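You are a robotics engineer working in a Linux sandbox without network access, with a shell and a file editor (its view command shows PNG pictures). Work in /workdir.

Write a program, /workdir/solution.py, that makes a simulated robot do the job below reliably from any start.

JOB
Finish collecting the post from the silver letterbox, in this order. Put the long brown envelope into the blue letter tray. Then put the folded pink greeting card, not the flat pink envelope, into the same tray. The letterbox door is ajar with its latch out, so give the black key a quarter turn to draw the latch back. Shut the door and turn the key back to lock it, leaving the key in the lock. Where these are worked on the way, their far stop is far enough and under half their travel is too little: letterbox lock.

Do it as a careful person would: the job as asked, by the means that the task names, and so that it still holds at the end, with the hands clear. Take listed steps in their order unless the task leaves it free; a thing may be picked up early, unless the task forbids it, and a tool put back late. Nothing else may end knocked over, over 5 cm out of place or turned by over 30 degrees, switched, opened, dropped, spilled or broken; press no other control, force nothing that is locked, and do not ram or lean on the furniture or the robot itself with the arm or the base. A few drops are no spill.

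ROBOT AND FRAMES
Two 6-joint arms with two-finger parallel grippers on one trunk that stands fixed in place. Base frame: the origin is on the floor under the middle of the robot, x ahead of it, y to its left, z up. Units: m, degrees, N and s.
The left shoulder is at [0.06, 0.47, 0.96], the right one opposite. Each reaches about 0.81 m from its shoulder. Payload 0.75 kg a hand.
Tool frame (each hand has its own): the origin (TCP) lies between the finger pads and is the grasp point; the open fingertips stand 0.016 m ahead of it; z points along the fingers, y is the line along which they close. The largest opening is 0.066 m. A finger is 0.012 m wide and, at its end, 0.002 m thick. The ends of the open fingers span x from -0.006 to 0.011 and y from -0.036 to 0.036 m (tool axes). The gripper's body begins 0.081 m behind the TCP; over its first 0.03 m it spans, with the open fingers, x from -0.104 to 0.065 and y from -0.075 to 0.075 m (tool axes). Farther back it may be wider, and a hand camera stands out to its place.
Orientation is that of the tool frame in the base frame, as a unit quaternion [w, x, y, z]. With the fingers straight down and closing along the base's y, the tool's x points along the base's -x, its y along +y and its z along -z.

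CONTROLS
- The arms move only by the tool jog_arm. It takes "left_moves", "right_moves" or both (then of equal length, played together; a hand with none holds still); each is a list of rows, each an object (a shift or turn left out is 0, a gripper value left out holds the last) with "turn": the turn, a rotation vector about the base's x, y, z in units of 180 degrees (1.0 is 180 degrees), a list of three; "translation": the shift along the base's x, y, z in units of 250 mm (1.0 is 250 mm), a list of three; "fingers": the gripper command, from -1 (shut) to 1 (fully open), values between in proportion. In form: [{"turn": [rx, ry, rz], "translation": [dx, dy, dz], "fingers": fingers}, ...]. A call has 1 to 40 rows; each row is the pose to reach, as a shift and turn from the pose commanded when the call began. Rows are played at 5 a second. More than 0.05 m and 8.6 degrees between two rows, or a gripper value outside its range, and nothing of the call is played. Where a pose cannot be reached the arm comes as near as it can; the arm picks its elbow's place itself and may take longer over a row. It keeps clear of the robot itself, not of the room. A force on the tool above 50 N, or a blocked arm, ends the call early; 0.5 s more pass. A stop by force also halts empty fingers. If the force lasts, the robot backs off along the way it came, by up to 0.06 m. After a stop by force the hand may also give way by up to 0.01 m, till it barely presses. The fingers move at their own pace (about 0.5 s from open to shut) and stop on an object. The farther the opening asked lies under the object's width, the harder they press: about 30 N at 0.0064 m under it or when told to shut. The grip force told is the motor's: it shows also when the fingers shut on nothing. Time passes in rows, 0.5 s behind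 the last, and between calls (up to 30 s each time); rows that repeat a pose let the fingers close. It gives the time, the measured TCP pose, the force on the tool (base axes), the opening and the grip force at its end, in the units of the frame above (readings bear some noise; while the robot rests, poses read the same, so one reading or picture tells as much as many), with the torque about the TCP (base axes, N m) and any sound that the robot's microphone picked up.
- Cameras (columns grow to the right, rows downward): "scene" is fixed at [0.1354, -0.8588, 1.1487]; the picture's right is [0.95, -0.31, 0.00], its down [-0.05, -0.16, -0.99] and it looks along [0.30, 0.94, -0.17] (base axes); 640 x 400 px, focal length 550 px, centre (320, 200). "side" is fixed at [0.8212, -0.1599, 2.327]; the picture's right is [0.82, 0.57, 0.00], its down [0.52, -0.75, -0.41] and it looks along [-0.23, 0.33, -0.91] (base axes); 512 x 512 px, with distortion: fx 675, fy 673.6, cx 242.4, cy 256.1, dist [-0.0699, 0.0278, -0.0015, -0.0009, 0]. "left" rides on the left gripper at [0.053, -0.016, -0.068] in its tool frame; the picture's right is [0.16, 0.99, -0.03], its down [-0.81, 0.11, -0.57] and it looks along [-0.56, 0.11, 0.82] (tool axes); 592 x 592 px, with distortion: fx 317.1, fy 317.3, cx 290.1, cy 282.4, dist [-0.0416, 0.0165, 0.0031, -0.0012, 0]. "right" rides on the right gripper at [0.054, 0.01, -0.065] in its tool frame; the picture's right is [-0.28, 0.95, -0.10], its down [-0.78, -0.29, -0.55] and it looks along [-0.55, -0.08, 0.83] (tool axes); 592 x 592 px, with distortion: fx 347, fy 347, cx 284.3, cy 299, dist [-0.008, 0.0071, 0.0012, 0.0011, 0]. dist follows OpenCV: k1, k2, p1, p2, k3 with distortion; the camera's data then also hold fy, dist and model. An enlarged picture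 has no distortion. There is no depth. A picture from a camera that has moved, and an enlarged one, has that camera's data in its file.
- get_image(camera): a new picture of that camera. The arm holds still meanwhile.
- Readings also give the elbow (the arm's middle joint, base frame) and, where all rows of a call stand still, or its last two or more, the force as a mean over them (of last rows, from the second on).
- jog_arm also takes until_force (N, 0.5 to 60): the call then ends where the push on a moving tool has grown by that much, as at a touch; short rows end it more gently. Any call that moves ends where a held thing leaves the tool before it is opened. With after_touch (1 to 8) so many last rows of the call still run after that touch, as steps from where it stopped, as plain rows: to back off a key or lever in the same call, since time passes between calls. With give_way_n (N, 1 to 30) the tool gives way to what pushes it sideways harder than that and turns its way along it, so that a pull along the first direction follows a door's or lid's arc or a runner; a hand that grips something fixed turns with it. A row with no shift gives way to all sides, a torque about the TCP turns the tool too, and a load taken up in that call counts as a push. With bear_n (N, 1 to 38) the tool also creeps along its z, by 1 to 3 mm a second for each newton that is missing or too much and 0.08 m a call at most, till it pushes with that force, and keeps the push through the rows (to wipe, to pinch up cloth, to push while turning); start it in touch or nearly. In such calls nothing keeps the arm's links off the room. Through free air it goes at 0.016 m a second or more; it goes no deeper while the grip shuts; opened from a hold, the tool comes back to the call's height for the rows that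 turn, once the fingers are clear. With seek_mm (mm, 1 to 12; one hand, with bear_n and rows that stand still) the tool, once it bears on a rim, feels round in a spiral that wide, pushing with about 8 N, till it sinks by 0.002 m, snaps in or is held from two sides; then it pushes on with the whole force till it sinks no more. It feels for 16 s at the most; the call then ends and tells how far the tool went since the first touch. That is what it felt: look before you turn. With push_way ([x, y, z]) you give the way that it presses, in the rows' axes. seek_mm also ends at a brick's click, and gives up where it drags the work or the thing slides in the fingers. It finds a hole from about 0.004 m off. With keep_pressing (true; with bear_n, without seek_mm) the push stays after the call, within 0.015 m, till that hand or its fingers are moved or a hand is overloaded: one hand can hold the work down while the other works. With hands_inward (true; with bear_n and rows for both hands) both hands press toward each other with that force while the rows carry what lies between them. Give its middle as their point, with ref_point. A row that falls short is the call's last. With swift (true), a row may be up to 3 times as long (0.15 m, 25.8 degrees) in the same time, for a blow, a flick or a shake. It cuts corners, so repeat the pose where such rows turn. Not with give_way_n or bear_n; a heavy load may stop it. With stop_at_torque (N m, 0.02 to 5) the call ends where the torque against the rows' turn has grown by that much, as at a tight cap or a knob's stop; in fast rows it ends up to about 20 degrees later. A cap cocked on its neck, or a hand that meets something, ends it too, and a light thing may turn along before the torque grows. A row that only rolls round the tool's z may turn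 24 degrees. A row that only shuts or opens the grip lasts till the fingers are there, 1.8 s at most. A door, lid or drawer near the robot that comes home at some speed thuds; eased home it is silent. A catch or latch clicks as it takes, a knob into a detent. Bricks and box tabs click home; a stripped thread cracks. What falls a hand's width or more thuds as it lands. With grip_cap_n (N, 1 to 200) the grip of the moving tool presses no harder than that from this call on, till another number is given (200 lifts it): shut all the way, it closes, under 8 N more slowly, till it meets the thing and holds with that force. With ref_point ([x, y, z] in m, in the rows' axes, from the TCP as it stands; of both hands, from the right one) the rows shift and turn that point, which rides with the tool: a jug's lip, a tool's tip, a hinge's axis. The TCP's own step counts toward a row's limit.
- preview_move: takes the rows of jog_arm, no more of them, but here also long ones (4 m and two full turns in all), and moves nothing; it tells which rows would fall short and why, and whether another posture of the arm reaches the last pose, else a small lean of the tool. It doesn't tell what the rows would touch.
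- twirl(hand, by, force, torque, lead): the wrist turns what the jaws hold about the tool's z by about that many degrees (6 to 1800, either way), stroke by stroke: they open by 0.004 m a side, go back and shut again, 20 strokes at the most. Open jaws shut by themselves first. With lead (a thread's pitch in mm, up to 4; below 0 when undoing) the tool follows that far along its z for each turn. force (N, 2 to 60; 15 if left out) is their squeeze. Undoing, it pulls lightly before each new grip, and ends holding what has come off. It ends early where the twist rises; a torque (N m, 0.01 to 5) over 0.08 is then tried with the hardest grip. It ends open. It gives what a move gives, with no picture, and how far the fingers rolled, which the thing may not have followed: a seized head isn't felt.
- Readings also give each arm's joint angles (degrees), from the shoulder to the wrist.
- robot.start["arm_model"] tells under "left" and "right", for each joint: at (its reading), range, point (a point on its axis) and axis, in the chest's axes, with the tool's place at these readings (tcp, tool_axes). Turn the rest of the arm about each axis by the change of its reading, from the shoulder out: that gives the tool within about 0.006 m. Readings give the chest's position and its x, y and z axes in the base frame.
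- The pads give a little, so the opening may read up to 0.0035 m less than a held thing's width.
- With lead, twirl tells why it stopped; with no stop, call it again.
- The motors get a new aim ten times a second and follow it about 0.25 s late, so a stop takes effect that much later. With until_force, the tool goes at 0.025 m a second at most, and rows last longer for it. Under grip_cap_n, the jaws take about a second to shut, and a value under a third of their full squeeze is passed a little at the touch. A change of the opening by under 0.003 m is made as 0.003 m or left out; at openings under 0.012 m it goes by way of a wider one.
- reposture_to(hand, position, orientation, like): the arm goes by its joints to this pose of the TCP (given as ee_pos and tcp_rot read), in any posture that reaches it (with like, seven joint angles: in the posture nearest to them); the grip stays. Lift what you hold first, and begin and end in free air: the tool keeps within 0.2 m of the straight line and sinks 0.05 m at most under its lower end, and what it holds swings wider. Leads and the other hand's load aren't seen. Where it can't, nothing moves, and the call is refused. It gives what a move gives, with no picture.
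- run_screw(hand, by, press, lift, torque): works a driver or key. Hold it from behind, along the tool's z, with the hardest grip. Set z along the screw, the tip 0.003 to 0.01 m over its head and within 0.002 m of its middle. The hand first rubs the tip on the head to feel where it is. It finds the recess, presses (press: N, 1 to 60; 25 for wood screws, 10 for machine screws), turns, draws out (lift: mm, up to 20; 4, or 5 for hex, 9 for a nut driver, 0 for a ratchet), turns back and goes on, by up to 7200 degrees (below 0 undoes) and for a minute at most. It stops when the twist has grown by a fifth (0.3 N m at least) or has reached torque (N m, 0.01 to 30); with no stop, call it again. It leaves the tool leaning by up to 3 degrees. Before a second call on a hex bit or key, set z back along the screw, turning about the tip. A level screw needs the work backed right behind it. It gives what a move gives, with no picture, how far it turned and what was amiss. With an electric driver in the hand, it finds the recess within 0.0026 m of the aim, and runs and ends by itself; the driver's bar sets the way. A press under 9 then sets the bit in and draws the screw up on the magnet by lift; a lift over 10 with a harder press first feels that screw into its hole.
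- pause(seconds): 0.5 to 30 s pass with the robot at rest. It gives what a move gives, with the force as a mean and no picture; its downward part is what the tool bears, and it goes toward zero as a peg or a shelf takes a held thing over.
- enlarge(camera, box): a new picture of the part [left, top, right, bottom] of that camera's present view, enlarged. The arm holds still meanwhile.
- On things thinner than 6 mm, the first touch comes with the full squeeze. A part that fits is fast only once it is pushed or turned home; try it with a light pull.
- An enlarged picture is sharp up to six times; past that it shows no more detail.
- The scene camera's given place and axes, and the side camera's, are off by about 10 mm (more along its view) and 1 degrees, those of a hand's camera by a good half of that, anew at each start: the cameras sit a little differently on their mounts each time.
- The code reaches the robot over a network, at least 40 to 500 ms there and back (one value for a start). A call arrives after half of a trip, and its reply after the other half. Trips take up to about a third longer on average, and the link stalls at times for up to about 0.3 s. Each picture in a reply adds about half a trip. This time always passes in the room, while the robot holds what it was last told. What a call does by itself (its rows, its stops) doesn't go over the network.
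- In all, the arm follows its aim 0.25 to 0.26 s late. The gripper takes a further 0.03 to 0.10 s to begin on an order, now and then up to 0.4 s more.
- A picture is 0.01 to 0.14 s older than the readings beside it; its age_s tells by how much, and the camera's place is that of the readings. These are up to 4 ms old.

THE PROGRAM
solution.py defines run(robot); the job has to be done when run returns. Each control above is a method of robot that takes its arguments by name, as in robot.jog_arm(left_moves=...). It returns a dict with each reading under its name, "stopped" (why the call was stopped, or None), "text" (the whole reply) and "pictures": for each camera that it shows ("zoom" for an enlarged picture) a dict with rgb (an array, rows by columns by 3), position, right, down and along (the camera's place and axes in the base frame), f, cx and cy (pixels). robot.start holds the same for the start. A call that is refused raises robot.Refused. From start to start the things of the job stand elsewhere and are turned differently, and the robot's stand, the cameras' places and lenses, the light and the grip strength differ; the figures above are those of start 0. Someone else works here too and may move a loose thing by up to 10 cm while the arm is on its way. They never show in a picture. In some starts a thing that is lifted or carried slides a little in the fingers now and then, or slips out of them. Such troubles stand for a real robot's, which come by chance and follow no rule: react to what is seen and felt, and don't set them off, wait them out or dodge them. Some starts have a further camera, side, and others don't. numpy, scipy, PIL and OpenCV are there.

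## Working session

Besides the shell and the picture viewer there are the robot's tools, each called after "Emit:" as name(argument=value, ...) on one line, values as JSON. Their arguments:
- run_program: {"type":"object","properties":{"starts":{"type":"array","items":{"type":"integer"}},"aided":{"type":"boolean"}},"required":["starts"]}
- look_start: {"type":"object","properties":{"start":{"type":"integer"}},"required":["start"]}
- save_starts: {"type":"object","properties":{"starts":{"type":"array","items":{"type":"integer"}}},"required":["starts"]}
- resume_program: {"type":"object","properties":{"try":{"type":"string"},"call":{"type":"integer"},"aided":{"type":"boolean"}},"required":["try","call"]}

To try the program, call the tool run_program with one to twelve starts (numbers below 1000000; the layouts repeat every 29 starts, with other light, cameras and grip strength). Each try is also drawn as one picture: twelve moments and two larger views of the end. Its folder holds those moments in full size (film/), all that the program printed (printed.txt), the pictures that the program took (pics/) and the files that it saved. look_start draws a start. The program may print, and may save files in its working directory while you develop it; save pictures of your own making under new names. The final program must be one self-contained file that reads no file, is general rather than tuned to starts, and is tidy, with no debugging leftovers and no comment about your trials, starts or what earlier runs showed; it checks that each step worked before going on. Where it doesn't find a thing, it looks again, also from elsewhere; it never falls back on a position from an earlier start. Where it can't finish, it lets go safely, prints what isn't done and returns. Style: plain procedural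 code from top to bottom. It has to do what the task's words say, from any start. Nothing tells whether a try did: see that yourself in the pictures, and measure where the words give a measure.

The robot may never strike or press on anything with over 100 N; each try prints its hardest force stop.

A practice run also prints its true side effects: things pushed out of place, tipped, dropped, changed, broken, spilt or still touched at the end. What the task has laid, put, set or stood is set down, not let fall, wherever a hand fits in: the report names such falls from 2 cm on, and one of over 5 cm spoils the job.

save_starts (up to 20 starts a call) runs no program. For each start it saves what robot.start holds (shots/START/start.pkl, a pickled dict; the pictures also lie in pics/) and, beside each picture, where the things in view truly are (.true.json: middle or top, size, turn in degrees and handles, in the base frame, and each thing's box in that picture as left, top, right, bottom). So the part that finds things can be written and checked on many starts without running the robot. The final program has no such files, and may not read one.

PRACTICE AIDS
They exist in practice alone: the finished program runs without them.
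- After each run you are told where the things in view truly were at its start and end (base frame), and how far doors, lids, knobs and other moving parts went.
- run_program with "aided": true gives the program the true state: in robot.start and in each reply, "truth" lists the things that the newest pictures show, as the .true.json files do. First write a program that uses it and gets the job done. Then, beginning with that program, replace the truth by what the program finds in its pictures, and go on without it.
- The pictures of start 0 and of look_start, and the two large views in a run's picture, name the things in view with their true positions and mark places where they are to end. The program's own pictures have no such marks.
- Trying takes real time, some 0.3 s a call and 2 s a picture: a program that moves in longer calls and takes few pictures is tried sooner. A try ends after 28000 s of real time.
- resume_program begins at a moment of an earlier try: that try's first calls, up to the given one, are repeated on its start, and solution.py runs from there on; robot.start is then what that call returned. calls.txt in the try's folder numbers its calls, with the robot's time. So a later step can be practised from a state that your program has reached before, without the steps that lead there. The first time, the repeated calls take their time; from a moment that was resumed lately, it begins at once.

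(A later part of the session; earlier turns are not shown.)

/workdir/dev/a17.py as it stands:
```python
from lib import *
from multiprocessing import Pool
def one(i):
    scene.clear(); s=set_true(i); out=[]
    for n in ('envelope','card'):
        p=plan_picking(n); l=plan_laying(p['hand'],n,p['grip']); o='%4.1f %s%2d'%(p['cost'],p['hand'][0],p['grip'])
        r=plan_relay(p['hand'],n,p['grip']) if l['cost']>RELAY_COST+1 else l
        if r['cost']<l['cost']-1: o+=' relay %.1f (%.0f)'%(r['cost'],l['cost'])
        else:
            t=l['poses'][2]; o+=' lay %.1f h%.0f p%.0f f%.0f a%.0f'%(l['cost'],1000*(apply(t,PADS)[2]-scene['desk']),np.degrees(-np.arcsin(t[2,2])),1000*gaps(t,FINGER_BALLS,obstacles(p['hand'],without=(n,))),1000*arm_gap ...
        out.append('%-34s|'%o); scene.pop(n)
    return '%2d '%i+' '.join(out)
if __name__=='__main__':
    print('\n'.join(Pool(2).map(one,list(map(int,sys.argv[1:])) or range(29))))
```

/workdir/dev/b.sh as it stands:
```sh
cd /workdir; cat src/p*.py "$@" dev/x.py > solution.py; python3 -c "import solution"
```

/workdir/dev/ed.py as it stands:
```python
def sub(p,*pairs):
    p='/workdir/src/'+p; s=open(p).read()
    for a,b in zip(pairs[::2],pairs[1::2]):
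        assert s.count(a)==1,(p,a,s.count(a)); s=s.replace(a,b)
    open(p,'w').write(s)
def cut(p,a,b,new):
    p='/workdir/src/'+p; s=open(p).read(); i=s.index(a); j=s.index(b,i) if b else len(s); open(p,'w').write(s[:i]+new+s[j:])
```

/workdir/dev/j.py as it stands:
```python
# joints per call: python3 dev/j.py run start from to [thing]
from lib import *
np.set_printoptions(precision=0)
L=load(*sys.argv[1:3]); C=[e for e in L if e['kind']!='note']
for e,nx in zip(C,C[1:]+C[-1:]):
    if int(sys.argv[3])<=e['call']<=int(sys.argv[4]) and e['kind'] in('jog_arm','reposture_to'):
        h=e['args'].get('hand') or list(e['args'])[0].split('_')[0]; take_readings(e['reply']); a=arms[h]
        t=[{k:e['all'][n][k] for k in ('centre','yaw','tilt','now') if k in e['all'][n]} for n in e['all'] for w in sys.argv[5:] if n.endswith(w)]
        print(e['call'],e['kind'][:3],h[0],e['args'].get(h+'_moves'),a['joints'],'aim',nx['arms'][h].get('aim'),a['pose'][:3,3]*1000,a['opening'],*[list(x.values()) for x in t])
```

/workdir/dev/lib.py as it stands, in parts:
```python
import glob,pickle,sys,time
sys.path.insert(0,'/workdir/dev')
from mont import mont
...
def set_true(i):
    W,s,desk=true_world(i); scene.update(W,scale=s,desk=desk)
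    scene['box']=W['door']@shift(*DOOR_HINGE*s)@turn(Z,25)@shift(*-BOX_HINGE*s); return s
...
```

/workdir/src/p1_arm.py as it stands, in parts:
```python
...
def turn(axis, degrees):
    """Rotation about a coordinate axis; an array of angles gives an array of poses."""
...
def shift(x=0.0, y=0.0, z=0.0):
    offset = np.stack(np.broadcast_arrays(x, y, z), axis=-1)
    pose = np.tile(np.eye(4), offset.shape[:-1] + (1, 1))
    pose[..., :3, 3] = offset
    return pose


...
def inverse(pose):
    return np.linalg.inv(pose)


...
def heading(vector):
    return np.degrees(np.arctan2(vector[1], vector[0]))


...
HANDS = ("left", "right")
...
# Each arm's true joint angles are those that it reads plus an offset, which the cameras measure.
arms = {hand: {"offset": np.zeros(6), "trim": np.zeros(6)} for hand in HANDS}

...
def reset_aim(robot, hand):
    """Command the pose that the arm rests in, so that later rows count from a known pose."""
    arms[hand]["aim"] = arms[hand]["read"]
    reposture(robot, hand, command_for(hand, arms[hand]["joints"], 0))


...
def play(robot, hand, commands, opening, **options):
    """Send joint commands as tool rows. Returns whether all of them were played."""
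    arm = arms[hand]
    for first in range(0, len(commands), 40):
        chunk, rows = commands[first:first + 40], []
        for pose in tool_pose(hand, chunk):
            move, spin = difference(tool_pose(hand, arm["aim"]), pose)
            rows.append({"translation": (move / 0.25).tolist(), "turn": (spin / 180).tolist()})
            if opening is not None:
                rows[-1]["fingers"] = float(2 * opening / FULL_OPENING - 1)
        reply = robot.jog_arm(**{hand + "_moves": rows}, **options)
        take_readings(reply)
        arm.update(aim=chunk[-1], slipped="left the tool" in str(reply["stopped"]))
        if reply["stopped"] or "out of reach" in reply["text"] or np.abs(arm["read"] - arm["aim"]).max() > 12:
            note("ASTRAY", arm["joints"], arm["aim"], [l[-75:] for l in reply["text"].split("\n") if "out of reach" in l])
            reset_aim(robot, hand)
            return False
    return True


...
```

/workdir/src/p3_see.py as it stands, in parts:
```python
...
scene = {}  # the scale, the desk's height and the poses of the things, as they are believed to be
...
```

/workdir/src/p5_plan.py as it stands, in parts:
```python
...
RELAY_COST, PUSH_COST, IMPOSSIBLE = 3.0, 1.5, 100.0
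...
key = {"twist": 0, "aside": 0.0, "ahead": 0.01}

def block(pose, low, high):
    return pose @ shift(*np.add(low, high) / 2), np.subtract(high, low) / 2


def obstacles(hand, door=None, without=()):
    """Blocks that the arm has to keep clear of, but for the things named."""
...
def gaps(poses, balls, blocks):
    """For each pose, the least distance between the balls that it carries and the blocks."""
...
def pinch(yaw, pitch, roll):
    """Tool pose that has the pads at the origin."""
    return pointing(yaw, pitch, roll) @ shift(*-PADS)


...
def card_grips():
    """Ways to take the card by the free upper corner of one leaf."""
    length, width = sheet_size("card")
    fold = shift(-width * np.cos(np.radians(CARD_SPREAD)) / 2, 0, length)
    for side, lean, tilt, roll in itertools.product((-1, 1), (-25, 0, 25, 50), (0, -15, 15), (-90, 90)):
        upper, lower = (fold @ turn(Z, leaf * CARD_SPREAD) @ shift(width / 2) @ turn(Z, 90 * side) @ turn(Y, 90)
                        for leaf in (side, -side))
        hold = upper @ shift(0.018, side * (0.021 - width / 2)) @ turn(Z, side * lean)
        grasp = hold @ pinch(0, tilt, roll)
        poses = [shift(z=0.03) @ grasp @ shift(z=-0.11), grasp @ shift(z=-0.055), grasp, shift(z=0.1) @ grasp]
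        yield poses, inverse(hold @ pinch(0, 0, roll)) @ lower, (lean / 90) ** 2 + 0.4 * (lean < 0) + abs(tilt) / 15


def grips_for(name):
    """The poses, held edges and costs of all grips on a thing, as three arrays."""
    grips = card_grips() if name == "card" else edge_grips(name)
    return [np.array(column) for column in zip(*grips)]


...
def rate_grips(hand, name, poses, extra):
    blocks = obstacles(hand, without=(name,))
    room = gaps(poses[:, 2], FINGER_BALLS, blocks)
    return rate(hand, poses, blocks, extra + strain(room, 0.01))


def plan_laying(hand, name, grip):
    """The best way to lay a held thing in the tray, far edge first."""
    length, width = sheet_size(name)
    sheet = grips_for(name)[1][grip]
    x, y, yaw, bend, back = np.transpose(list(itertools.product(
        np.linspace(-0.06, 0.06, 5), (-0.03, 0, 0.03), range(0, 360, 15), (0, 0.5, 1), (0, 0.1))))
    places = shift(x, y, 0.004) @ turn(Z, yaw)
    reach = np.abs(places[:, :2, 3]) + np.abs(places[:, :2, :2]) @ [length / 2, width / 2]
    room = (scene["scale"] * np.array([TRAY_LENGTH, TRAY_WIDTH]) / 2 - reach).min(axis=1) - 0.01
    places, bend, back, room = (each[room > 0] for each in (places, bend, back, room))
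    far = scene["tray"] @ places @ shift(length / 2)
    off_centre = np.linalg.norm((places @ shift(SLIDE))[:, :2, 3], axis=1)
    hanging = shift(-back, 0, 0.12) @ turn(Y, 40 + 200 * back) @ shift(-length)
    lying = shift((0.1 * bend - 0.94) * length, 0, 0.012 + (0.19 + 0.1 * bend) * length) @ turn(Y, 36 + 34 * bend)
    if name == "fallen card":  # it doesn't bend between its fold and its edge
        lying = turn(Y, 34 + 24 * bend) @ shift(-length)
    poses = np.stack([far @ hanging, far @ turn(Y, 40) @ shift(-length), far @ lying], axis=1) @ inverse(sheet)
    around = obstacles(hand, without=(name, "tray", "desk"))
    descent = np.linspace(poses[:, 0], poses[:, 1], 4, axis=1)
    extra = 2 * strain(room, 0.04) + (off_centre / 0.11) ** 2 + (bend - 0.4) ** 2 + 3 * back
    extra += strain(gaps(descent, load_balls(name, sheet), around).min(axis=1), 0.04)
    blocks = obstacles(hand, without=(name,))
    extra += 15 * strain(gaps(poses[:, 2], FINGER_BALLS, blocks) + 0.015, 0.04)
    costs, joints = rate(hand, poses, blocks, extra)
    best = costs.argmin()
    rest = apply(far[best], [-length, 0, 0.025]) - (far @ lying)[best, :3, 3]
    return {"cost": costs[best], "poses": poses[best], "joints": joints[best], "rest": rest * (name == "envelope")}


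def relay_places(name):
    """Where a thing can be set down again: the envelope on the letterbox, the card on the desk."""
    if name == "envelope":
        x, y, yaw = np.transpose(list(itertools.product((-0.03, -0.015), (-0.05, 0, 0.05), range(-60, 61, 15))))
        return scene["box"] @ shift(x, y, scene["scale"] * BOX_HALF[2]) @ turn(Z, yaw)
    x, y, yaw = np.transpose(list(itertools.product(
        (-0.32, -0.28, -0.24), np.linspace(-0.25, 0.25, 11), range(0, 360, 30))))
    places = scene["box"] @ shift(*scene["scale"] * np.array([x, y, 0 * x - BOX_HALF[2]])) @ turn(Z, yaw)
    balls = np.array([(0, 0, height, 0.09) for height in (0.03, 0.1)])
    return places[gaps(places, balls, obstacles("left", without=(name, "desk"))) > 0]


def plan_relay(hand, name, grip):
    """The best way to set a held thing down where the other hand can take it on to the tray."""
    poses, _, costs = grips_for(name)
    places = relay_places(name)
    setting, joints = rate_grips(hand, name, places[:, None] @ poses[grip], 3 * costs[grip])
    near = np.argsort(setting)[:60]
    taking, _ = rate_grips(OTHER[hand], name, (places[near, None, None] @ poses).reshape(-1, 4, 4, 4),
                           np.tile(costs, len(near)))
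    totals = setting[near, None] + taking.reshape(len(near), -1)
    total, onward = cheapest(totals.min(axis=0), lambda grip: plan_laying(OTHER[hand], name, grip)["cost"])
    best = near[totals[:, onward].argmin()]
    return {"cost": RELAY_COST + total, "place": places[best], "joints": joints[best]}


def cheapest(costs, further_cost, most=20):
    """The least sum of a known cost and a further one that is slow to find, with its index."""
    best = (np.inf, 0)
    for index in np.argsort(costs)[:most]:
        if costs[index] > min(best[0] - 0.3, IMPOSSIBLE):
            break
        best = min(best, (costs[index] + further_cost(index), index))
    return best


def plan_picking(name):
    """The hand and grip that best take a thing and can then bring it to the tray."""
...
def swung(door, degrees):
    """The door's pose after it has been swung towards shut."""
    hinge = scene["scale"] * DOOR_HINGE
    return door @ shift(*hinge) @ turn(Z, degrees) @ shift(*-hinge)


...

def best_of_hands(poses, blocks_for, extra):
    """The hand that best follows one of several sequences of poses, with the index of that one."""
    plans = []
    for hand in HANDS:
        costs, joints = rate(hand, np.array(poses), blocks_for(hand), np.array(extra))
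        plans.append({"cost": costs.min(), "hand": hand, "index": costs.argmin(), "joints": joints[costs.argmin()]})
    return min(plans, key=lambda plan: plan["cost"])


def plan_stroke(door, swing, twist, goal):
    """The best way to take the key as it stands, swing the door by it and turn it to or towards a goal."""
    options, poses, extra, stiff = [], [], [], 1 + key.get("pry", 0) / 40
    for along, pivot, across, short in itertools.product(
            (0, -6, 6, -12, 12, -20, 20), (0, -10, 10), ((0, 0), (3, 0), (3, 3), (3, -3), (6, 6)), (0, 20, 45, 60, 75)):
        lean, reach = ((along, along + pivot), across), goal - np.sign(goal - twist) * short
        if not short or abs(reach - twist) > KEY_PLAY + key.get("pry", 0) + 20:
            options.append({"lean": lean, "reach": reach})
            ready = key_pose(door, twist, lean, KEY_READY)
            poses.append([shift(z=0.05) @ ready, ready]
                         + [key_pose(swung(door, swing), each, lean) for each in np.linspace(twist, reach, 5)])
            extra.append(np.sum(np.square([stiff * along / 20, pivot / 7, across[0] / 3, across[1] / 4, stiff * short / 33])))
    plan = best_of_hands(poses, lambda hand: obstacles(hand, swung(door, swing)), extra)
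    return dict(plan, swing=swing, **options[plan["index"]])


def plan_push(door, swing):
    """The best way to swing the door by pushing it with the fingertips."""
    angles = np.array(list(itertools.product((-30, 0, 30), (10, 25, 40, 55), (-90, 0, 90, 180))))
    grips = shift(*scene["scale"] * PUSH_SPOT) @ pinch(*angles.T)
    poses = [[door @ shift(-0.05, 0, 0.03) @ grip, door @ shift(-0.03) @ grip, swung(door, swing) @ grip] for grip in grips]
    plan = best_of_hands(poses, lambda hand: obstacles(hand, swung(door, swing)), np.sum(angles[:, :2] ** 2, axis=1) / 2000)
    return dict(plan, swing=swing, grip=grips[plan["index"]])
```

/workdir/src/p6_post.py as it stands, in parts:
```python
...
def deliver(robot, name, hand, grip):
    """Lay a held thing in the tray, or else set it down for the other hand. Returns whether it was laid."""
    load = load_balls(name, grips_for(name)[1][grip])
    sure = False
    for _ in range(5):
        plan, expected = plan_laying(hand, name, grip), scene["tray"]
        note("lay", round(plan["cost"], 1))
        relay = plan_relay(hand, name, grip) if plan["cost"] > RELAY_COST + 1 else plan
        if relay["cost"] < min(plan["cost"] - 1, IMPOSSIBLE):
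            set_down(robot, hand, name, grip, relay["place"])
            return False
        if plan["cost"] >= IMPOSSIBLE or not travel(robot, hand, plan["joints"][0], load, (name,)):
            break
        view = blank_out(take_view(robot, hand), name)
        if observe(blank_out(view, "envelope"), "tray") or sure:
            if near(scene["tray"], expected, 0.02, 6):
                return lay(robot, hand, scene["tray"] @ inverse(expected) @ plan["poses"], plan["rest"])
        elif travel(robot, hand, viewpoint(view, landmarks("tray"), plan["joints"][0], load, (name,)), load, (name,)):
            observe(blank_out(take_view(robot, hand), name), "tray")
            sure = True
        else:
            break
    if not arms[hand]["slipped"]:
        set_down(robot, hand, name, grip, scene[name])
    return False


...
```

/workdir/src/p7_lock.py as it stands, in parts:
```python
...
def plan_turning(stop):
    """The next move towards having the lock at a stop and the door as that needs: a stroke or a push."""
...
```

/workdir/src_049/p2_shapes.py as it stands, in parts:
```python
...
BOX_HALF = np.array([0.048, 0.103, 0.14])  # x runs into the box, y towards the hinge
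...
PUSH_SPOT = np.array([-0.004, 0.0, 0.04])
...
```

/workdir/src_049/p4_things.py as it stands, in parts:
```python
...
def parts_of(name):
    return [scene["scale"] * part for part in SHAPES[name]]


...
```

```bash
cd /workdir && cat > /tmp/e.py <<'E'
import sys; sys.path.insert(0,'/workdir/dev')
from ed import *
sub('p5_plan.py','''        x, y, yaw = np.transpose(list(itertools.product((-0.03, -0.015), (-0.05, 0, 0.05), range(-60, 61, 15))))
        return scene["box"] @ shift(x, y, scene["scale"] * BOX_HALF[2]) @ turn(Z, yaw)
    x, y, yaw = np.transpose(list(itertools.product(
        (-0.32, -0.28, -0.24), np.linspace(-0.25, 0.25, 11), range(0, 360, 30))))
''','''        x, y, yaw = combinations((-0.018, -0.005), np.linspace(-0.06, 0.06, 5), range(0, 360, 15))
        return scene["box"] @ shift(x, y, scene["scale"] * BOX_HALF[2]) @ turn(Z, yaw)
    x, y, yaw = combinations((-0.32, -0.28, -0.24), np.linspace(-0.25, 0.25, 11), range(0, 360, 30))
''','''    x, y, yaw, bend, back = np.transpose(list(itertools.product(
        np.linspace(-0.06, 0.06, 5), (-0.03, 0, 0.03), range(0, 360, 15), (0, 0.5, 1), (0, 0.1))))
''','''    x, y, yaw, bend, back = combinations(
        np.linspace(-0.06, 0.06, 5), (-0.03, 0, 0.03), range(0, 360, 15), (0, 0.5, 1), (0, 0.1))
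''','''def block(pose, low, high):''','''def combinations(*choices):
    """For each range of choices, its value in every combination of them."""
    return np.transpose(list(itertools.product(*choices)))


def block(pose, low, high):''',
'''    angles = np.array(list(itertools.product((-30, 0, 30), (10, 25, 40, 55), (-90, 0, 90, 180))))
    grips = shift(*scene["scale"] * PUSH_SPOT) @ pinch(*angles.T)
    poses = [[door @ shift(-0.05, 0, 0.03) @ grip, door @ shift(-0.03) @ grip, swung(door, swing) @ grip] for grip in grips]
    plan = best_of_hands(poses, lambda hand: obstacles(hand, swung(door, swing)), np.sum(angles[:, :2] ** 2, axis=1) / 2000)
''','''    yaw, pitch, roll = combinations((-30, 0, 30), (10, 25, 40, 55), (-90, 0, 90, 180))
    grips = shift(*scene["scale"] * PUSH_SPOT) @ pinch(yaw, pitch, roll)
    way = np.array([door @ shift(-0.05, 0, 0.03), door @ shift(-0.03), swung(door, swing)])
    plan = best_of_hands(way @ grips[:, None], swung(door, swing), (yaw**2 + pitch**2) / 2000)
''','''def best_of_hands(poses, blocks_for, extra):''','def best_of_hands(poses, door, extra):','blocks_for(hand)','obstacles(hand, door)',
'best_of_hands(poses, lambda hand: obstacles(hand, swung(door, swing)), extra)','best_of_hands(poses, swung(door, swing), extra)')
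sub('p1_arm.py','''        reply = robot.jog_arm(**{hand + "_moves": rows}, **options)
''','''        try:
            reply = robot.jog_arm(**{hand + "_moves": rows}, **options)
        except robot.Refused:
            reset_aim(robot, hand)
            return False
''','arms = {hand: {"offset": np.zeros(6), "trim": np.zeros(6)} for','arms = {hand: {"offset": np.zeros(6), "trim": np.zeros(6), "slipped": False} for')
E
python3 /tmp/e.py; OMP_NUM_THREADS=1 python3 dev/a17.py 1 28 26; cat dev/tab.py; python3 - <<'E'
import sys; sys.path.insert(0,'/workdir/dev')
from lib import *
np.set_printoptions(precision=0)
for i in range(29):
    s=set_true(i); B=inverse(scene['box'])
    print(i,'s%.2f'%s,'box',scene['box'][:2,3]*100,'%.0f'%heading(scene['box'][:,0]),'tray',(B@scene['tray'])[:2,3]/s*100,'%.0f'%heading((B@scene['tray'])[:,0]),'card',(B@scene['card'])[:2,3]/s*100)
E
```

```text
 1  3.1 l22 lay 1.4 h72 p42 f51 a27  |  3.2 r 6 relay 3.2 (215)          |
28 20.0 r32 relay 12.4 (368)         |  2.8 l 4 lay 0.3 h67 p36 f42 a37  |
26  1.2 l20 lay 0.7 h57 p44 f31 a33  |  3.1 r31 relay 3.0 (9)            |
import json,pickle,numpy as np,sys
def truth(i):
    T={}
    for c in ('scene','left','right','side'):
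        try:
            for t in json.load(open(f'/workdir/shots/{i}/pics/000_{c}.true.json'))['things']: T[t['name']]=t
        except FileNotFoundError: pass
    return T
if __name__=='__main__':
  for i in map(int,sys.argv[1:]):
    T=truth(i)
    d=pickle.load(open(f'shots/{i}/start.pkl','rb'))
    e=T['brown envelope'];t=T['in tray'];c=T['greeting card'];D=T['letterbox door']
    f=lambda v:'('+' '.join('%d'%round(x*1000) for x in v)+')'
    print(i,'env',f(e['centre']),f(e['size'][:2]),int(e['yaw']),'tray',f(t['centre'][:2]),f(t['size']),int(t['yaw']),'z',t['foot_top_z'][0],'card',f(c['centre'][:2]),f(c['size']),int(c['yaw']),'hinge',f(D['pivot']),int(D['now']),'key',f(D['handles'][0]), 'side' in d['pictures'])
0 s1.00 box [58. 36.] 46 tray [ 9. 32.] -9 card [-27. -16.]
1 s1.08 box [ 65. -17.] -6 tray [-20.  35.] -24 card [-24. -16.]
2 s1.00 box [45. 46.] 41 tray [-9. 35.] 12 card [-38. -20.]
3 s1.08 box [38. 61.] 49 tray [-1. 36.] -10 card [-27. -31.]
4 s1.01 box [64.  4.] 1 tray [-8. 37.] 46 card [-16. -26.]
5 s1.00 box [65.  2.] 3 tray [-24.  33.] 113 card [-16. -21.]
6 s1.02 box [ 48. -50.] -51 tray [-19.  37.] 9 card [-35.   2.]
7 s0.96 box [61.  7.] 5 tray [-16.  34.] -163 card [-24.  -8.]
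8 s0.98 box [62. -0.] 1 tray [-19.  34.] 1 card [-25. -34.]
9 s0.97 box [62.  0.] 0 tray [-20.  31.] -172 card [-22. -16.]
10 s0.96 box [49. 43.] 41 tray [-11.  40.] 28 card [-34.  -1.]
11 s1.00 box [46. 48.] 44 tray [-11.  37.] -75 card [-30.  -6.]
12 s0.96 box [61. -2.] -6 tray [-10.  34.] -178 card [ -7. -25.]
13 s1.02 box [63.  2.] 1 tray [-17.  38.] 76 card [-38. -24.]
14 s1.01 box [62.  8.] 5 tray [-13.  31.] -116 card [-32.  -9.]
15 s0.97 box [61. -5.] -4 tray [-3. 34.] -69 card [-21. -32.]
16 s1.00 box [47. 43.] 43 tray [-6. 37.] 66 card [-24. -20.]
17 s1.10 box [64. 13.] 5 tray [ 1. 28.] 162 card [-30. -18.]
18 s1.08 box [64.  3.] -5 tray [-22.  31.] -1 card [-24. -17.]
19 s1.00 box [62.  4.] 4 tray [-8. 34.] 180 card [-21. -17.]
20 s1.02 box [47. 47.] 46 tray [-7. 33.] 169 card [-23. -14.]
21 s0.96 box [63. -7.] -5 tray [-13.  38.] -52 card [-24. -14.]
22 s1.10 box [ 67. -43.] -6 tray [-13.  34.] -131 card [-19. -36.]
23 s1.12 box [66. 12.] 1 tray [-21.  23.] -85 card [-31. -28.]
24 s0.98 box [ 65. -10.] -2 tray [-14.  39.] -3 card [-34. -20.]
25 s0.97 box [ 66. -11.] 5 tray [-5. 34.] 113 card [-23. -16.]
26 s0.99 box [ 62. -16.] -3 tray [-13.  33.] 91 card [-25.  -8.]
27 s0.99 box [46. 47.] 44 tray [-11.  33.] -55 card [-14. -21.]
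28 s1.09 box [ 59. -26.] -45 tray [-26.  35.] -49 card [-26.  -8.]
```

```bash
cd /workdir; python3 - <<'E'
import sys; sys.path.insert(0,'/workdir/dev')
from ed import *
sub('p5_plan.py','near = np.argsort(setting)[:60]','near = np.argsort(setting)[:130]')
E
time OMP_NUM_THREADS=1 python3 dev/a17.py 28 26; cat dev/a24.py; cat > dev/a55.py <<'E'
# planner fuzz on mixed layouts
from lib import *
import lib
from multiprocessing import Pool
lib.note=lambda *a:None
REL=[]
for i in range(29):
    s=set_true(i); B=inverse(scene['box']); REL.append({n:((B@scene[n])[:2,3]/s) for n in('tray','card')})
def build(k):
    r=np.random.default_rng(k); i=k%29; scene.clear(); s=set_true(i); B=scene['box']
    M=B@shift(*r.normal(0,.012,2))@turn(Z,r.normal(0,3))@inverse(B)
    for n in('box','door','envelope'): scene[n]=M@scene[n]
    while True:
        for n in('tray','card'):
            scene[n]=scene['box']@shift(*(REL[r.integers(29)][n]+r.normal(0,.015,2))*s,-BOX_HALF[2]*s)@turn(Z,r.uniform(0,360))
        t,c=scene['tray'][:2,3],scene['card'][:2,3]
        if (t[0]>.3 or t[1]>.64) and (c[0]>.25 or abs(c[1])>.67) and gaps(scene['tray'],np.c_[np.vstack(parts_of('tray')),np.full(28,.015)],obstacles('left',without=('robot','desk','tray','wall')))>0: return i
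def one(k):
    i=build(k); out=[]; worst=0; W={n:scene[n][:2,3]*100 for n in('box','tray','card')}
    for n in ('envelope','card'):
        p=plan_picking(n); l=plan_laying(p['hand'],n,p['grip']); worst=max(worst,p['cost'])
        out.append('%5.1f %s%2d lay %5.1f|'%(p['cost'],p['hand'][0],p['grip'],l['cost'])); scene.pop(n)
    key['twist']=0
    for stop in (90,0):
        for _ in range(2):
            p=plan_turning(stop); out.append('%s%.1f'%('P' if 'grip' in p else 'K',p['cost'])); worst=max(worst,p['cost'])
            scene['door']=swung(scene['door'],p['swing'])
            if 'grip' not in p: break
        key['twist']=stop
    return worst,'%d/%d '%(k,i)+' '.join(out)+' '+' '.join('%s(%.0f %.0f)'%(n[0],*v) for n,v in W.items())
if __name__=='__main__':
    R=Pool(2).map(one,range(*map(int,sys.argv[1:3]))); print(len(R),'impossible',sum(w>=100 for w,o in R))
    print('\n'.join(o for w,o in R if w>15))
E
time OMP_NUM_THREADS=1 python3 dev/a55.py 0 116
```

```text
28 20.0 r32 relay 12.4 (368)         |  2.8 l 4 lay 0.3 h67 p36 f42 a37  |
26  1.2 l20 lay 0.7 h57 p44 f31 a33  |  3.1 r31 relay 3.0 (9)            |
from lib import *
from multiprocessing import Pool
def one(i):
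    scene.clear(); s=set_true(i); scene.pop('card'); scene.pop('envelope'); d=scene['door']; o=[]
    for a,sw,t,g in ((0,13,0,145),(0,9,0,145),(0,5,0,145),(15,0,0,145),(9,19,90,-55)):
        p=plan_stroke(swung(d,a),sw,t,g); o.append('%5.1f %s %4d %-8s|'%(min(p['cost'],999),p['hand'][0],p['reach'],' '.join(map(str,np.ravel(p['lean'])))))
    return '%2d '%i+' '.join(o)
if __name__=='__main__':
    print('\n'.join(Pool(2).map(one,list(map(int,sys.argv[1:])) or range(29))))
116 impossible 8
0/0   2.0 l18 lay   1.5|   inf l 0 lay   1.4| K0.0 K0.9 b(58 36) t(39 66) c(69 -1)
6/6 111.4 r26 lay 110.3|   0.2 r 6 lay   0.2| P0.1 K0.7 K0.8 b(50 -50) t(74 -24) c(33 -23)
28/28  19.3 r32 lay 351.2|   3.9 r31 lay 221.4| K1.0 P0.8 K0.0 b(58 -25) t(76 18) c(29 -23)
29/0   2.1 l17 lay   1.5|   inf l 0 lay   1.5| K0.0 K0.6 b(57 36) t(32 58) c(70 -4)
57/28  22.5 r32 lay 360.5|   2.3 l42 lay   1.9| K1.5 K0.1 b(60 -26) t(75 10) c(30 -23)
58/0   1.4 l19 lay   1.1|   inf l 0 lay   0.6| K0.0 K0.3 b(57 36) t(40 56) c(61 -3)
64/6 325.2 r26 lay 324.5|   0.8 r12 lay   0.7| P0.1 K0.6 K0.7 b(47 -50) t(76 -27) c(25 -33)
69/11   2.4 l17 lay   1.9|   inf l 0 lay   1.6| P0.1 K0.1 K0.3 b(47 49) t(17 68) c(64 11)
86/28 166.8 r32 lay 362.7| 217.6 l31 lay 217.4| K0.9 K0.9 b(57 -25) t(83 6) c(30 -1)
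115/28 366.5 r32 lay 359.1|   2.3 l47 lay   0.9| K2.2 K0.4 b(58 -29) t(73 5) c(29 -23)
real	0m2.290s
user	0m3.439s
sys	0m0.199s

real	3m28.472s
user	6m44.166s
sys	0m1.545s
```

```bash
cd /workdir && python3 - <<'E'
import sys; sys.path.insert(0,'/workdir/dev')
from ed import *
cut('p5_plan.py','def plan_relay(','def cheapest(','''def plan_relay(hand, name, grip):
    """The best way to set a held thing down where a hand can take it anew and bring it to the tray."""
    poses, _, costs = grips_for(name)
    places, plans = relay_places(name), []
    setting, _ = rate_grips(hand, name, places[:, None] @ poses[grip], 3 * costs[grip])
    near = np.argsort(setting)[:90]
    for taker in HANDS:
        taking, _ = rate_grips(taker, name, (places[near, None, None] @ poses).reshape(-1, 4, 4, 4),
                               np.tile(costs, len(near)))
        totals = setting[near, None] + taking.reshape(len(near), -1)
        total, onward = cheapest(totals.min(axis=0), lambda grip: plan_laying(taker, name, grip)["cost"], 12)
        plans.append({"cost": RELAY_COST + total, "place": places[near[totals[:, onward].argmin()]]})
    return min(plans, key=lambda plan: plan["cost"])


''')
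sub('p5_plan.py','(-25, 0, 25, 50), (0, -15, 15), (-90, 90)','range(-25, 76, 25), range(-30, 31, 15), (-90, 90)')
sub('p6_post.py','or else set it down for the other hand. Returns whether it was laid.','or else set it down for a better grip. Returns whether it was laid.')
E
sed -n '/^def plan_relay/,/^def plan_picking/p' src/p5_plan.py | tail -16; time OMP_NUM_THREADS=1 python3 dev/a17.py; sed -i 's/range(\*map(int,sys.argv\[1:3\]))/range(*map(int,sys.argv[1:3])) if len(sys.argv)==3 else list(map(int,sys.argv[1:]))/; s/if w>15/if w>15 or len(sys.argv)>3/' dev/a55.py;  OMP_NUM_THREADS=1 python3 dev/a55.py 0 6 29 58 64 69 86 115
```

```text
        total, onward = cheapest(totals.min(axis=0), lambda grip: plan_laying(taker, name, grip)["cost"], 12)
        plans.append({"cost": RELAY_COST + total, "place": places[near[totals[:, onward].argmin()]]})
    return min(plans, key=lambda plan: plan["cost"])


def cheapest(costs, further_cost, most=20):
    """The least sum of a known cost and a further one that is slow to find, with its index."""
    best = (np.inf, 0)
    for index in np.argsort(costs)[:most]:
        if costs[index] > min(best[0] - 0.3, IMPOSSIBLE):
            break
        best = min(best, (costs[index] + further_cost(index), index))
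    return best


def plan_picking(name):
 0  1.9 l19 lay 1.4 h67 p65 f47 a45  |  1.0 l74 lay 0.9 h61 p59 f37 a42  |
 1  3.1 l22 lay 1.4 h72 p42 f51 a27  |  3.2 r14 relay 3.2 (215)          |
 2  3.1 l16 lay 2.6 h58 p53 f32 a47  |  1.1 l65 lay 1.1 h61 p53 f37 a46  |
 3  1.1 l18 lay 0.6 h72 p65 f52 a50  |  0.3 l64 lay 0.2 h66 p53 f41 a49  |
 4  0.8 l19 lay 0.5 h68 p65 f48 a45  |  3.1 r15 relay 3.1 (250)          |
 5  0.8 l18 lay 0.4 h58 p50 f32 a58  |  2.8 l45 lay 0.2 h61 p30 f37 a43  |
 6  5.5 r24 lay 4.1 h68 p28 f36 a13  |  0.7 r14 lay 0.7 h62 p53 f38 a39  |
 7  0.7 l19 lay 0.3 h56 p50 f30 a38  |  0.9 l 4 lay 0.1 h58 p36 f34 a44  |
 8  0.9 l21 lay 0.7 h65 p54 f46 a36  |  3.3 r14 relay 3.3 (263)          |
 9  0.7 l19 lay 0.3 h56 p50 f30 a38  |  3.8 l58 lay 0.5 h59 p36 f34 a34  |
10  2.1 l19 lay 1.7 h56 p50 f30 a38  |  0.7 l75 lay 0.6 h58 p59 f35 a40  |
11  1.7 l18 lay 1.3 h67 p65 f47 a47  |  0.5 l25 lay 0.4 h61 p59 f37 a40  |
12  0.6 l19 lay 0.3 h56 p50 f30 a38  |  3.2 r65 relay 3.2 (270)          |
13  0.6 l19 lay 0.3 h58 p50 f32 a37  |  3.0 r64 relay 3.0 (250)          |
14  0.5 l18 lay 0.2 h58 p50 f32 a43  |  0.5 l55 lay 0.0 h61 p36 f37 a52  |
15  1.1 l19 lay 0.7 h65 p65 f46 a44  |  3.3 r14 relay 3.3 (270)          |
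16  2.7 l17 lay 2.1 h58 p53 f32 a60  |  0.7 l65 lay 0.7 h60 p53 f37 a41  |
17  0.7 l20 lay 0.6 h63 p44 f36 a37  |  1.5 l 6 lay 0.0 h67 p36 f42 a47  |
18  0.7 l20 lay 0.6 h72 p54 f52 a39  |  0.7 l35 lay 0.2 h66 p49 f42 a45  |
19  0.7 l19 lay 0.3 h58 p50 f32 a37  |  0.9 l94 lay 0.2 h61 p30 f37 a43  |
20  3.3 l18 lay 2.8 h68 p65 f48 a53  |  1.5 l14 lay 1.5 h62 p53 f38 a44  |
21  1.5 l21 lay 1.3 h64 p54 f45 a34  |  3.2 r15 relay 3.2 (268)          |
22  2.9 r24 lay 2.3 h63 p24 f36 a24  |  0.1 r64 lay 0.1 h67 p53 f43 a51  |
23  0.8 l20 lay 0.6 h74 p54 f54 a45  |  0.8 l84 lay 0.1 h68 p49 f44 a47  |
24  0.9 l21 lay 0.7 h65 p54 f46 a36  |  3.3 r15 relay 3.3 (265)          |
25  1.3 l19 lay 0.6 h56 p50 f30 a38  |  3.3 r65 relay 3.3 (270)          |
26  1.2 l20 lay 0.7 h57 p44 f31 a33  |  2.9 l89 lay 0.2 h60 p49 f36 a43  |
27  2.8 l16 lay 2.2 h57 p53 f31 a43  |  1.7 l15 lay 1.7 h60 p53 f34 a28  |
28 20.0 r32 relay 12.4 (368)         |  2.8 l 6 lay 0.3 h67 p36 f42 a37  |
8 impossible 3
0/0   2.0 l18 lay   1.5|  14.3 r38 lay 267.3| K0.0 K0.9 b(58 36) t(39 66) c(69 -1)
6/6   6.9 r26 lay 110.3|   0.2 r14 lay   0.2| P0.1 K0.7 K0.8 b(50 -50) t(74 -24) c(33 -23)
29/0   2.1 l17 lay   1.5|   inf l 0 lay   1.5| K0.0 K0.6 b(57 36) t(32 58) c(70 -4)
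58/0   1.4 l19 lay   1.1|   inf l 0 lay   0.6| K0.0 K0.3 b(57 36) t(40 56) c(61 -3)
64/6   7.8 r26 lay 324.5|   0.8 r24 lay   0.7| P0.1 K0.6 K0.7 b(47 -50) t(76 -27) c(25 -33)
69/11   2.4 l17 lay   1.9|   4.4 l59 lay   1.5| P0.1 K0.1 K0.3 b(47 49) t(17 68) c(64 11)
86/28 166.8 r32 lay 362.7| 217.6 l65 lay 217.4| K0.9 K0.9 b(57 -25) t(83 6) c(30 -1)
115/28  21.0 r32 lay 359.1|   2.3 l87 lay   0.9| K2.2 K0.4 b(58 -29) t(73 5) c(29 -23)
real	0m52.562s
user	1m31.051s
sys	0m1.449s
```

```bash
cd /workdir && sh dev/b.sh
```

```text
(no output)
```

Emit:
run_program(starts=[5045,5074,5051,5055,5065,5072], aided=true)

```text
start 5045: the program ran to its end; ended at 273 s after 119 calls; force stops 0; side effects: none; picture: runs/060_start5045/film.png
truly, at the start (base frame, m): brown envelope middle [0.621, -0.248, 1.051], turned -135.0 degrees; in tray middle [0.657, 0.212, 0.779], turned -4.0 degrees; greeting card middle [0.336, -0.13, 0.823], turned -110.0 degrees; letterbox lock middle [0.474, -0.228, 0.894], turned to 0.0 degrees (shut 0.0, open 90.0); letterbox door middle [0.537, -0.197, 0.889], turned to 25.0 degrees (shut 0.0, open 112.0); black key middle [0.476, -0.209, 0.894], turned -70.0 degrees; letterbox middle [0.59, -0.263, 0.898], turned -135.0 degrees
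truly, at the end (base frame, m): brown envelope middle [0.673, 0.248, 0.749], turned 67.0 degrees; in tray middle [0.657, 0.212, 0.779], turned -4.0 degrees; greeting card middle [0.639, 0.161, 0.779], turned -7.0 degrees; letterbox lock middle [0.515, -0.293, 0.894], turned to 0.0 degrees (shut 0.0, open 90.0); letterbox door middle [0.556, -0.236, 0.889], turned to 0.0 degrees (shut 0.0, open 112.0); black key middle [0.508, -0.275, 0.894], turned -41.0 degrees
truly, parts that move: letterbox lock turns from 0 (shut) to 90 (open) degrees: 0 at the start, 0 to 90 on the way, 0 at the end; letterbox door turns from 0 (shut) to 112 (open) degrees: 25 at the start, -0 to 25 on the way, 0 at the end

start 5074: the program ran to its end; ended at 283 s after 128 calls; force stops 0; side effects: none; picture: runs/060_start5074/film.png
truly, at the start (base frame, m): brown envelope middle [0.621, -0.248, 1.051], turned -135.0 degrees; in tray middle [0.657, 0.212, 0.779], turned -4.0 degrees; greeting card middle [0.335, -0.13, 0.823], turned -111.0 degrees; letterbox lock middle [0.474, -0.228, 0.894], turned to 0.0 degrees (shut 0.0, open 90.0); letterbox door middle [0.537, -0.197, 0.889], turned to 25.0 degrees (shut 0.0, open 112.0); black key middle [0.476, -0.209, 0.894], turned -70.0 degrees; letterbox middle [0.59, -0.263, 0.898], turned -135.0 degrees
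truly, at the end (base frame, m): brown envelope middle [0.668, 0.245, 0.749], turned 70.0 degrees; in tray middle [0.657, 0.212, 0.779], turned -4.0 degrees; greeting card middle [0.623, 0.148, 0.779], turned -35.0 degrees; letterbox door middle [0.562, -0.246, 0.889], turned to 0.0 degrees (shut 0.0, open 112.0); black key middle [0.512, -0.285, 0.894], turned -42.0 degrees
truly, parts that move: letterbox lock turns from 0 (shut) to 90 (open) degrees: 0 at the start, 0 to 90 on the way, 0 at the end; letterbox door turns from 0 (shut) to 112 (open) degrees: 25 at the start, -0 to 25 on the way, 0 at the end

start 5051: the program ran to its end; ended at 278 s after 117 calls; force stops 0; side effects: brown envelope was let fall 2 cm into its place; picture: runs/060_start5051/film.png
truly, at the start (base frame, m): brown envelope middle [0.66, 0.052, 0.965], turned -87.0 degrees; in tray middle [0.394, 0.347, 0.715], turned -154.0 degrees; greeting card middle [0.488, -0.205, 0.755], turned 130.0 degrees; letterbox lock middle [0.556, -0.035, 0.821], turned to 0.0 degrees (shut 0.0, open 90.0); letterbox door middle [0.574, 0.027, 0.816], turned to 25.0 degrees (shut 0.0, open 112.0); black key middle [0.545, -0.022, 0.821], turned -22.0 degrees
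truly, at the end (base frame, m): brown envelope middle [0.401, 0.307, 0.688], turned -78.0 degrees; in tray middle [0.394, 0.347, 0.715], turned -154.0 degrees; greeting card middle [0.377, 0.34, 0.716], turned 1.0 degrees; letterbox lock middle [0.631, -0.037, 0.821], turned to 0.1 degrees (shut 0.0, open 90.0); letterbox door middle [0.613, 0.025, 0.816], turned to 0.2 degrees (shut 0.0, open 112.0)
truly, parts that move: letterbox lock turns from 0 (shut) to 90 (open) degrees: 0 at the start, 0 to 90 on the way, 0.1 at the end; letterbox door turns from 0 (shut) to 112 (open) degrees: 25 at the start, -0 to 25 on the way, 0.2 at the end; letter scale tare button slides from 0 (shut) to 2 (open) mm: -0 at the start, -0 to -0 on the way, -0 at the end

start 5055: the program ran to its end; ended at 235 s after 103 calls; force stops 0; side effects: none; picture: runs/060_start5055/film.png
truly, at the start (base frame, m): brown envelope middle [0.626, 0.031, 0.943], turned -90.0 degrees; in tray middle [0.419, 0.306, 0.701], turned -82.0 degrees; greeting card middle [0.412, -0.146, 0.74], turned -32.0 degrees; letterbox lock middle [0.521, -0.048, 0.804], turned to 0.0 degrees (shut 0.0, open 90.0); letterbox door middle [0.542, 0.011, 0.799], turned to 25.0 degrees (shut 0.0, open 112.0); black key middle [0.511, -0.035, 0.803], turned -25.0 degrees
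truly, at the end (base frame, m): brown envelope middle [0.467, 0.311, 0.675], turned 8.0 degrees; in tray middle [0.419, 0.306, 0.701], turned -82.0 degrees; greeting card middle [0.436, 0.322, 0.701], turned -59.0 degrees; letterbox lock middle [0.598, -0.057, 0.804], turned to 0.1 degrees (shut 0.0, open 90.0); letterbox door middle [0.587, 0.004, 0.799], turned to 0.2 degrees (shut 0.0, open 112.0)
truly, parts that move: letterbox lock turns from 0 (shut) to 90 (open) degrees: 0 at the start, 0 to 90 on the way, 0.1 at the end; letterbox door turns from 0 (shut) to 112 (open) degrees: 25 at the start, -0 to 25 on the way, 0.2 at the end

start 5065: the program ran to its end; ended at 230 s after 109 calls; force stops 0; side effects: none; picture: runs/060_start5065/film.png
truly, at the start (base frame, m): brown envelope middle [0.631, 0.071, 0.963], turned -86.0 degrees; in tray middle [0.522, 0.376, 0.713], turned -86.0 degrees; greeting card middle [0.408, -0.135, 0.753], turned 83.0 degrees; letterbox lock middle [0.529, -0.018, 0.819], turned to 0.0 degrees (shut 0.0, open 90.0); letterbox door middle [0.545, 0.045, 0.814], turned to 25.0 degrees (shut 0.0, open 112.0); black key middle [0.517, -0.005, 0.819], turned -21.0 degrees
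truly, at the end (base frame, m): brown envelope middle [0.56, 0.383, 0.686], turned 8.0 degrees; in tray middle [0.522, 0.376, 0.713], turned -86.0 degrees; greeting card middle [0.527, 0.349, 0.713], turned 179.0 degrees; letterbox lock middle [0.61, -0.024, 0.819], turned to 0.0 degrees (shut 0.0, open 90.0); letterbox door middle [0.588, 0.037, 0.814], turned to 0.1 degrees (shut 0.0, open 112.0)
truly, parts that move: letterbox lock turns from 0 (shut) to 90 (open) degrees: 0 at the start, 0 to 90 on the way, 0 at the end; letterbox door turns from 0 (shut) to 112 (open) degrees: 25 at the start, -0 to 25 on the way, 0.1 at the end

start 5072: the program ran to its end; ended at 225 s after 99 calls; force stops 0; side effects: none; picture: runs/060_start5072/film.png
truly, at the start (base frame, m): brown envelope middle [0.636, -0.134, 0.948], turned -93.0 degrees; in tray middle [0.515, 0.17, 0.702], turned 178.0 degrees; greeting card middle [0.369, -0.207, 0.741], turned 25.0 degrees; letterbox lock middle [0.525, -0.207, 0.806], turned to 0.0 degrees (shut 0.0, open 90.0); letterbox door middle [0.549, -0.149, 0.801], turned to 25.0 degrees (shut 0.0, open 112.0); black key middle [0.515, -0.194, 0.806], turned -28.0 degrees
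truly, at the end (base frame, m): brown envelope middle [0.501, 0.166, 0.675], turned -112.0 degrees; in tray middle [0.515, 0.17, 0.702], turned 178.0 degrees; greeting card middle [0.48, 0.159, 0.702], turned 102.0 degrees; letterbox lock middle [0.599, -0.227, 0.806], turned to 0.1 degrees (shut 0.0, open 90.0); letterbox door middle [0.588, -0.165, 0.801], turned to 0.2 degrees (shut 0.0, open 112.0)
truly, parts that move: letterbox lock turns from 0 (shut) to 90 (open) degrees: 0 at the start, 0 to 90 on the way, 0.1 at the end; letterbox door turns from 0 (shut) to 112 (open) degrees: 25 at the start, -0 to 25 on the way, 0.2 at the end
```

```bash
cd /workdir && python3 dev/g.py 060; grep -h "pick " runs/060*/notes.txt; python3 dev/j.py 060 5045 25 28 envelope;  python3 dev/j.py 060 5074 25 28 envelope
```

```text
5045/28  12Er 33El 52Cl 83K 101K | box 4mm +3 -3,0 t2
5051/5  12El 29Cr 52Cldddddddddd 84K 103K | box 10mm +8 -2,0 t2
5055/9  12El 24chi28 30Cl 57K 71P 85K | box 12mm +4 -2,-1 t2
5065/19  12El 30Cl 63K 91K | box 8mm +9 -4,0 t2
5072/26  12El 31Cl 60K 80K | box 6mm +8 -3,0 t2
5074/28  12Er 33El 52Cl 87K 101A 109K | box 16mm +2 -4,0 t2
12 pick envelope right 66 20.8
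33 pick envelope left 12 2.9
52 pick card left 6 2.5
12 pick envelope left 52 0.8
29 pick card right 14 3.0
52 pick card left 15 0.0
12 pick envelope left 19 0.6
30 pick card left 58 4.0
12 pick envelope left 53 0.6
30 pick card left 94 0.9
12 pick envelope left 20 1.2
31 pick card left 88 2.8
12 pick envelope right 66 20.7
33 pick envelope left 12 2.4
52 pick card left 6 2.4
25 jog r 4 [  5.   2. 126. -80. -72. -39.] aim [  5.   2. 126. -80. -73. -39.] [ 417. -251. 1066.] 0.0 [[0.539, -0.283, 1.059], -46.0, 5]
26 jog r 5 [  5.   3. 126. -80. -73. -41.] aim [  5.   3. 126. -79. -73. -41.] [ 417. -250. 1056.] 0.006 [[0.539, -0.283, 1.051], -46.0, 0]
27 jog r 3 [  5.   3. 126. -80. -73. -41.] aim [  5.   2. 126. -79. -73. -41.] [ 417. -250. 1056.] 0.03 [[0.539, -0.283, 1.051], -46.0, 0]
28 jog r 14 [  -5.  -12.  112. -121.  -77.   -3.] aim [  -5.  -14.  111. -121.  -77.   -2.] [ 393. -331. 1112.] 0.03 [[0.539, -0.283, 1.051], -46.0, 0]
25 jog r 4 [  4.   1. 126. -82. -74. -37.] aim [  4.   1. 126. -81. -74. -38.] [ 412. -256. 1065.] 0.0 [[0.536, -0.283, 1.058], -45.0, 4]
26 jog r 5 [  4.   3. 127. -81. -74. -40.] aim [  4.   3. 127. -81. -74. -40.] [ 412. -256. 1055.] 0.006 [[0.536, -0.283, 1.051], -45.0, 0]
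27 jog r 3 [  4.   3. 127. -81. -74. -40.] aim [  4.   2. 126. -81. -74. -39.] [ 412. -255. 1054.] 0.03 [[0.536, -0.283, 1.051], -45.0, 0]
28 jog r 14 [  -6.  -12.  112. -121.  -79.   -3.] aim [  -6.  -14.  111. -121.  -79.   -3.] [ 390. -337. 1110.] 0.03 [[0.536, -0.283, 1.051], -45.0, 0]
```

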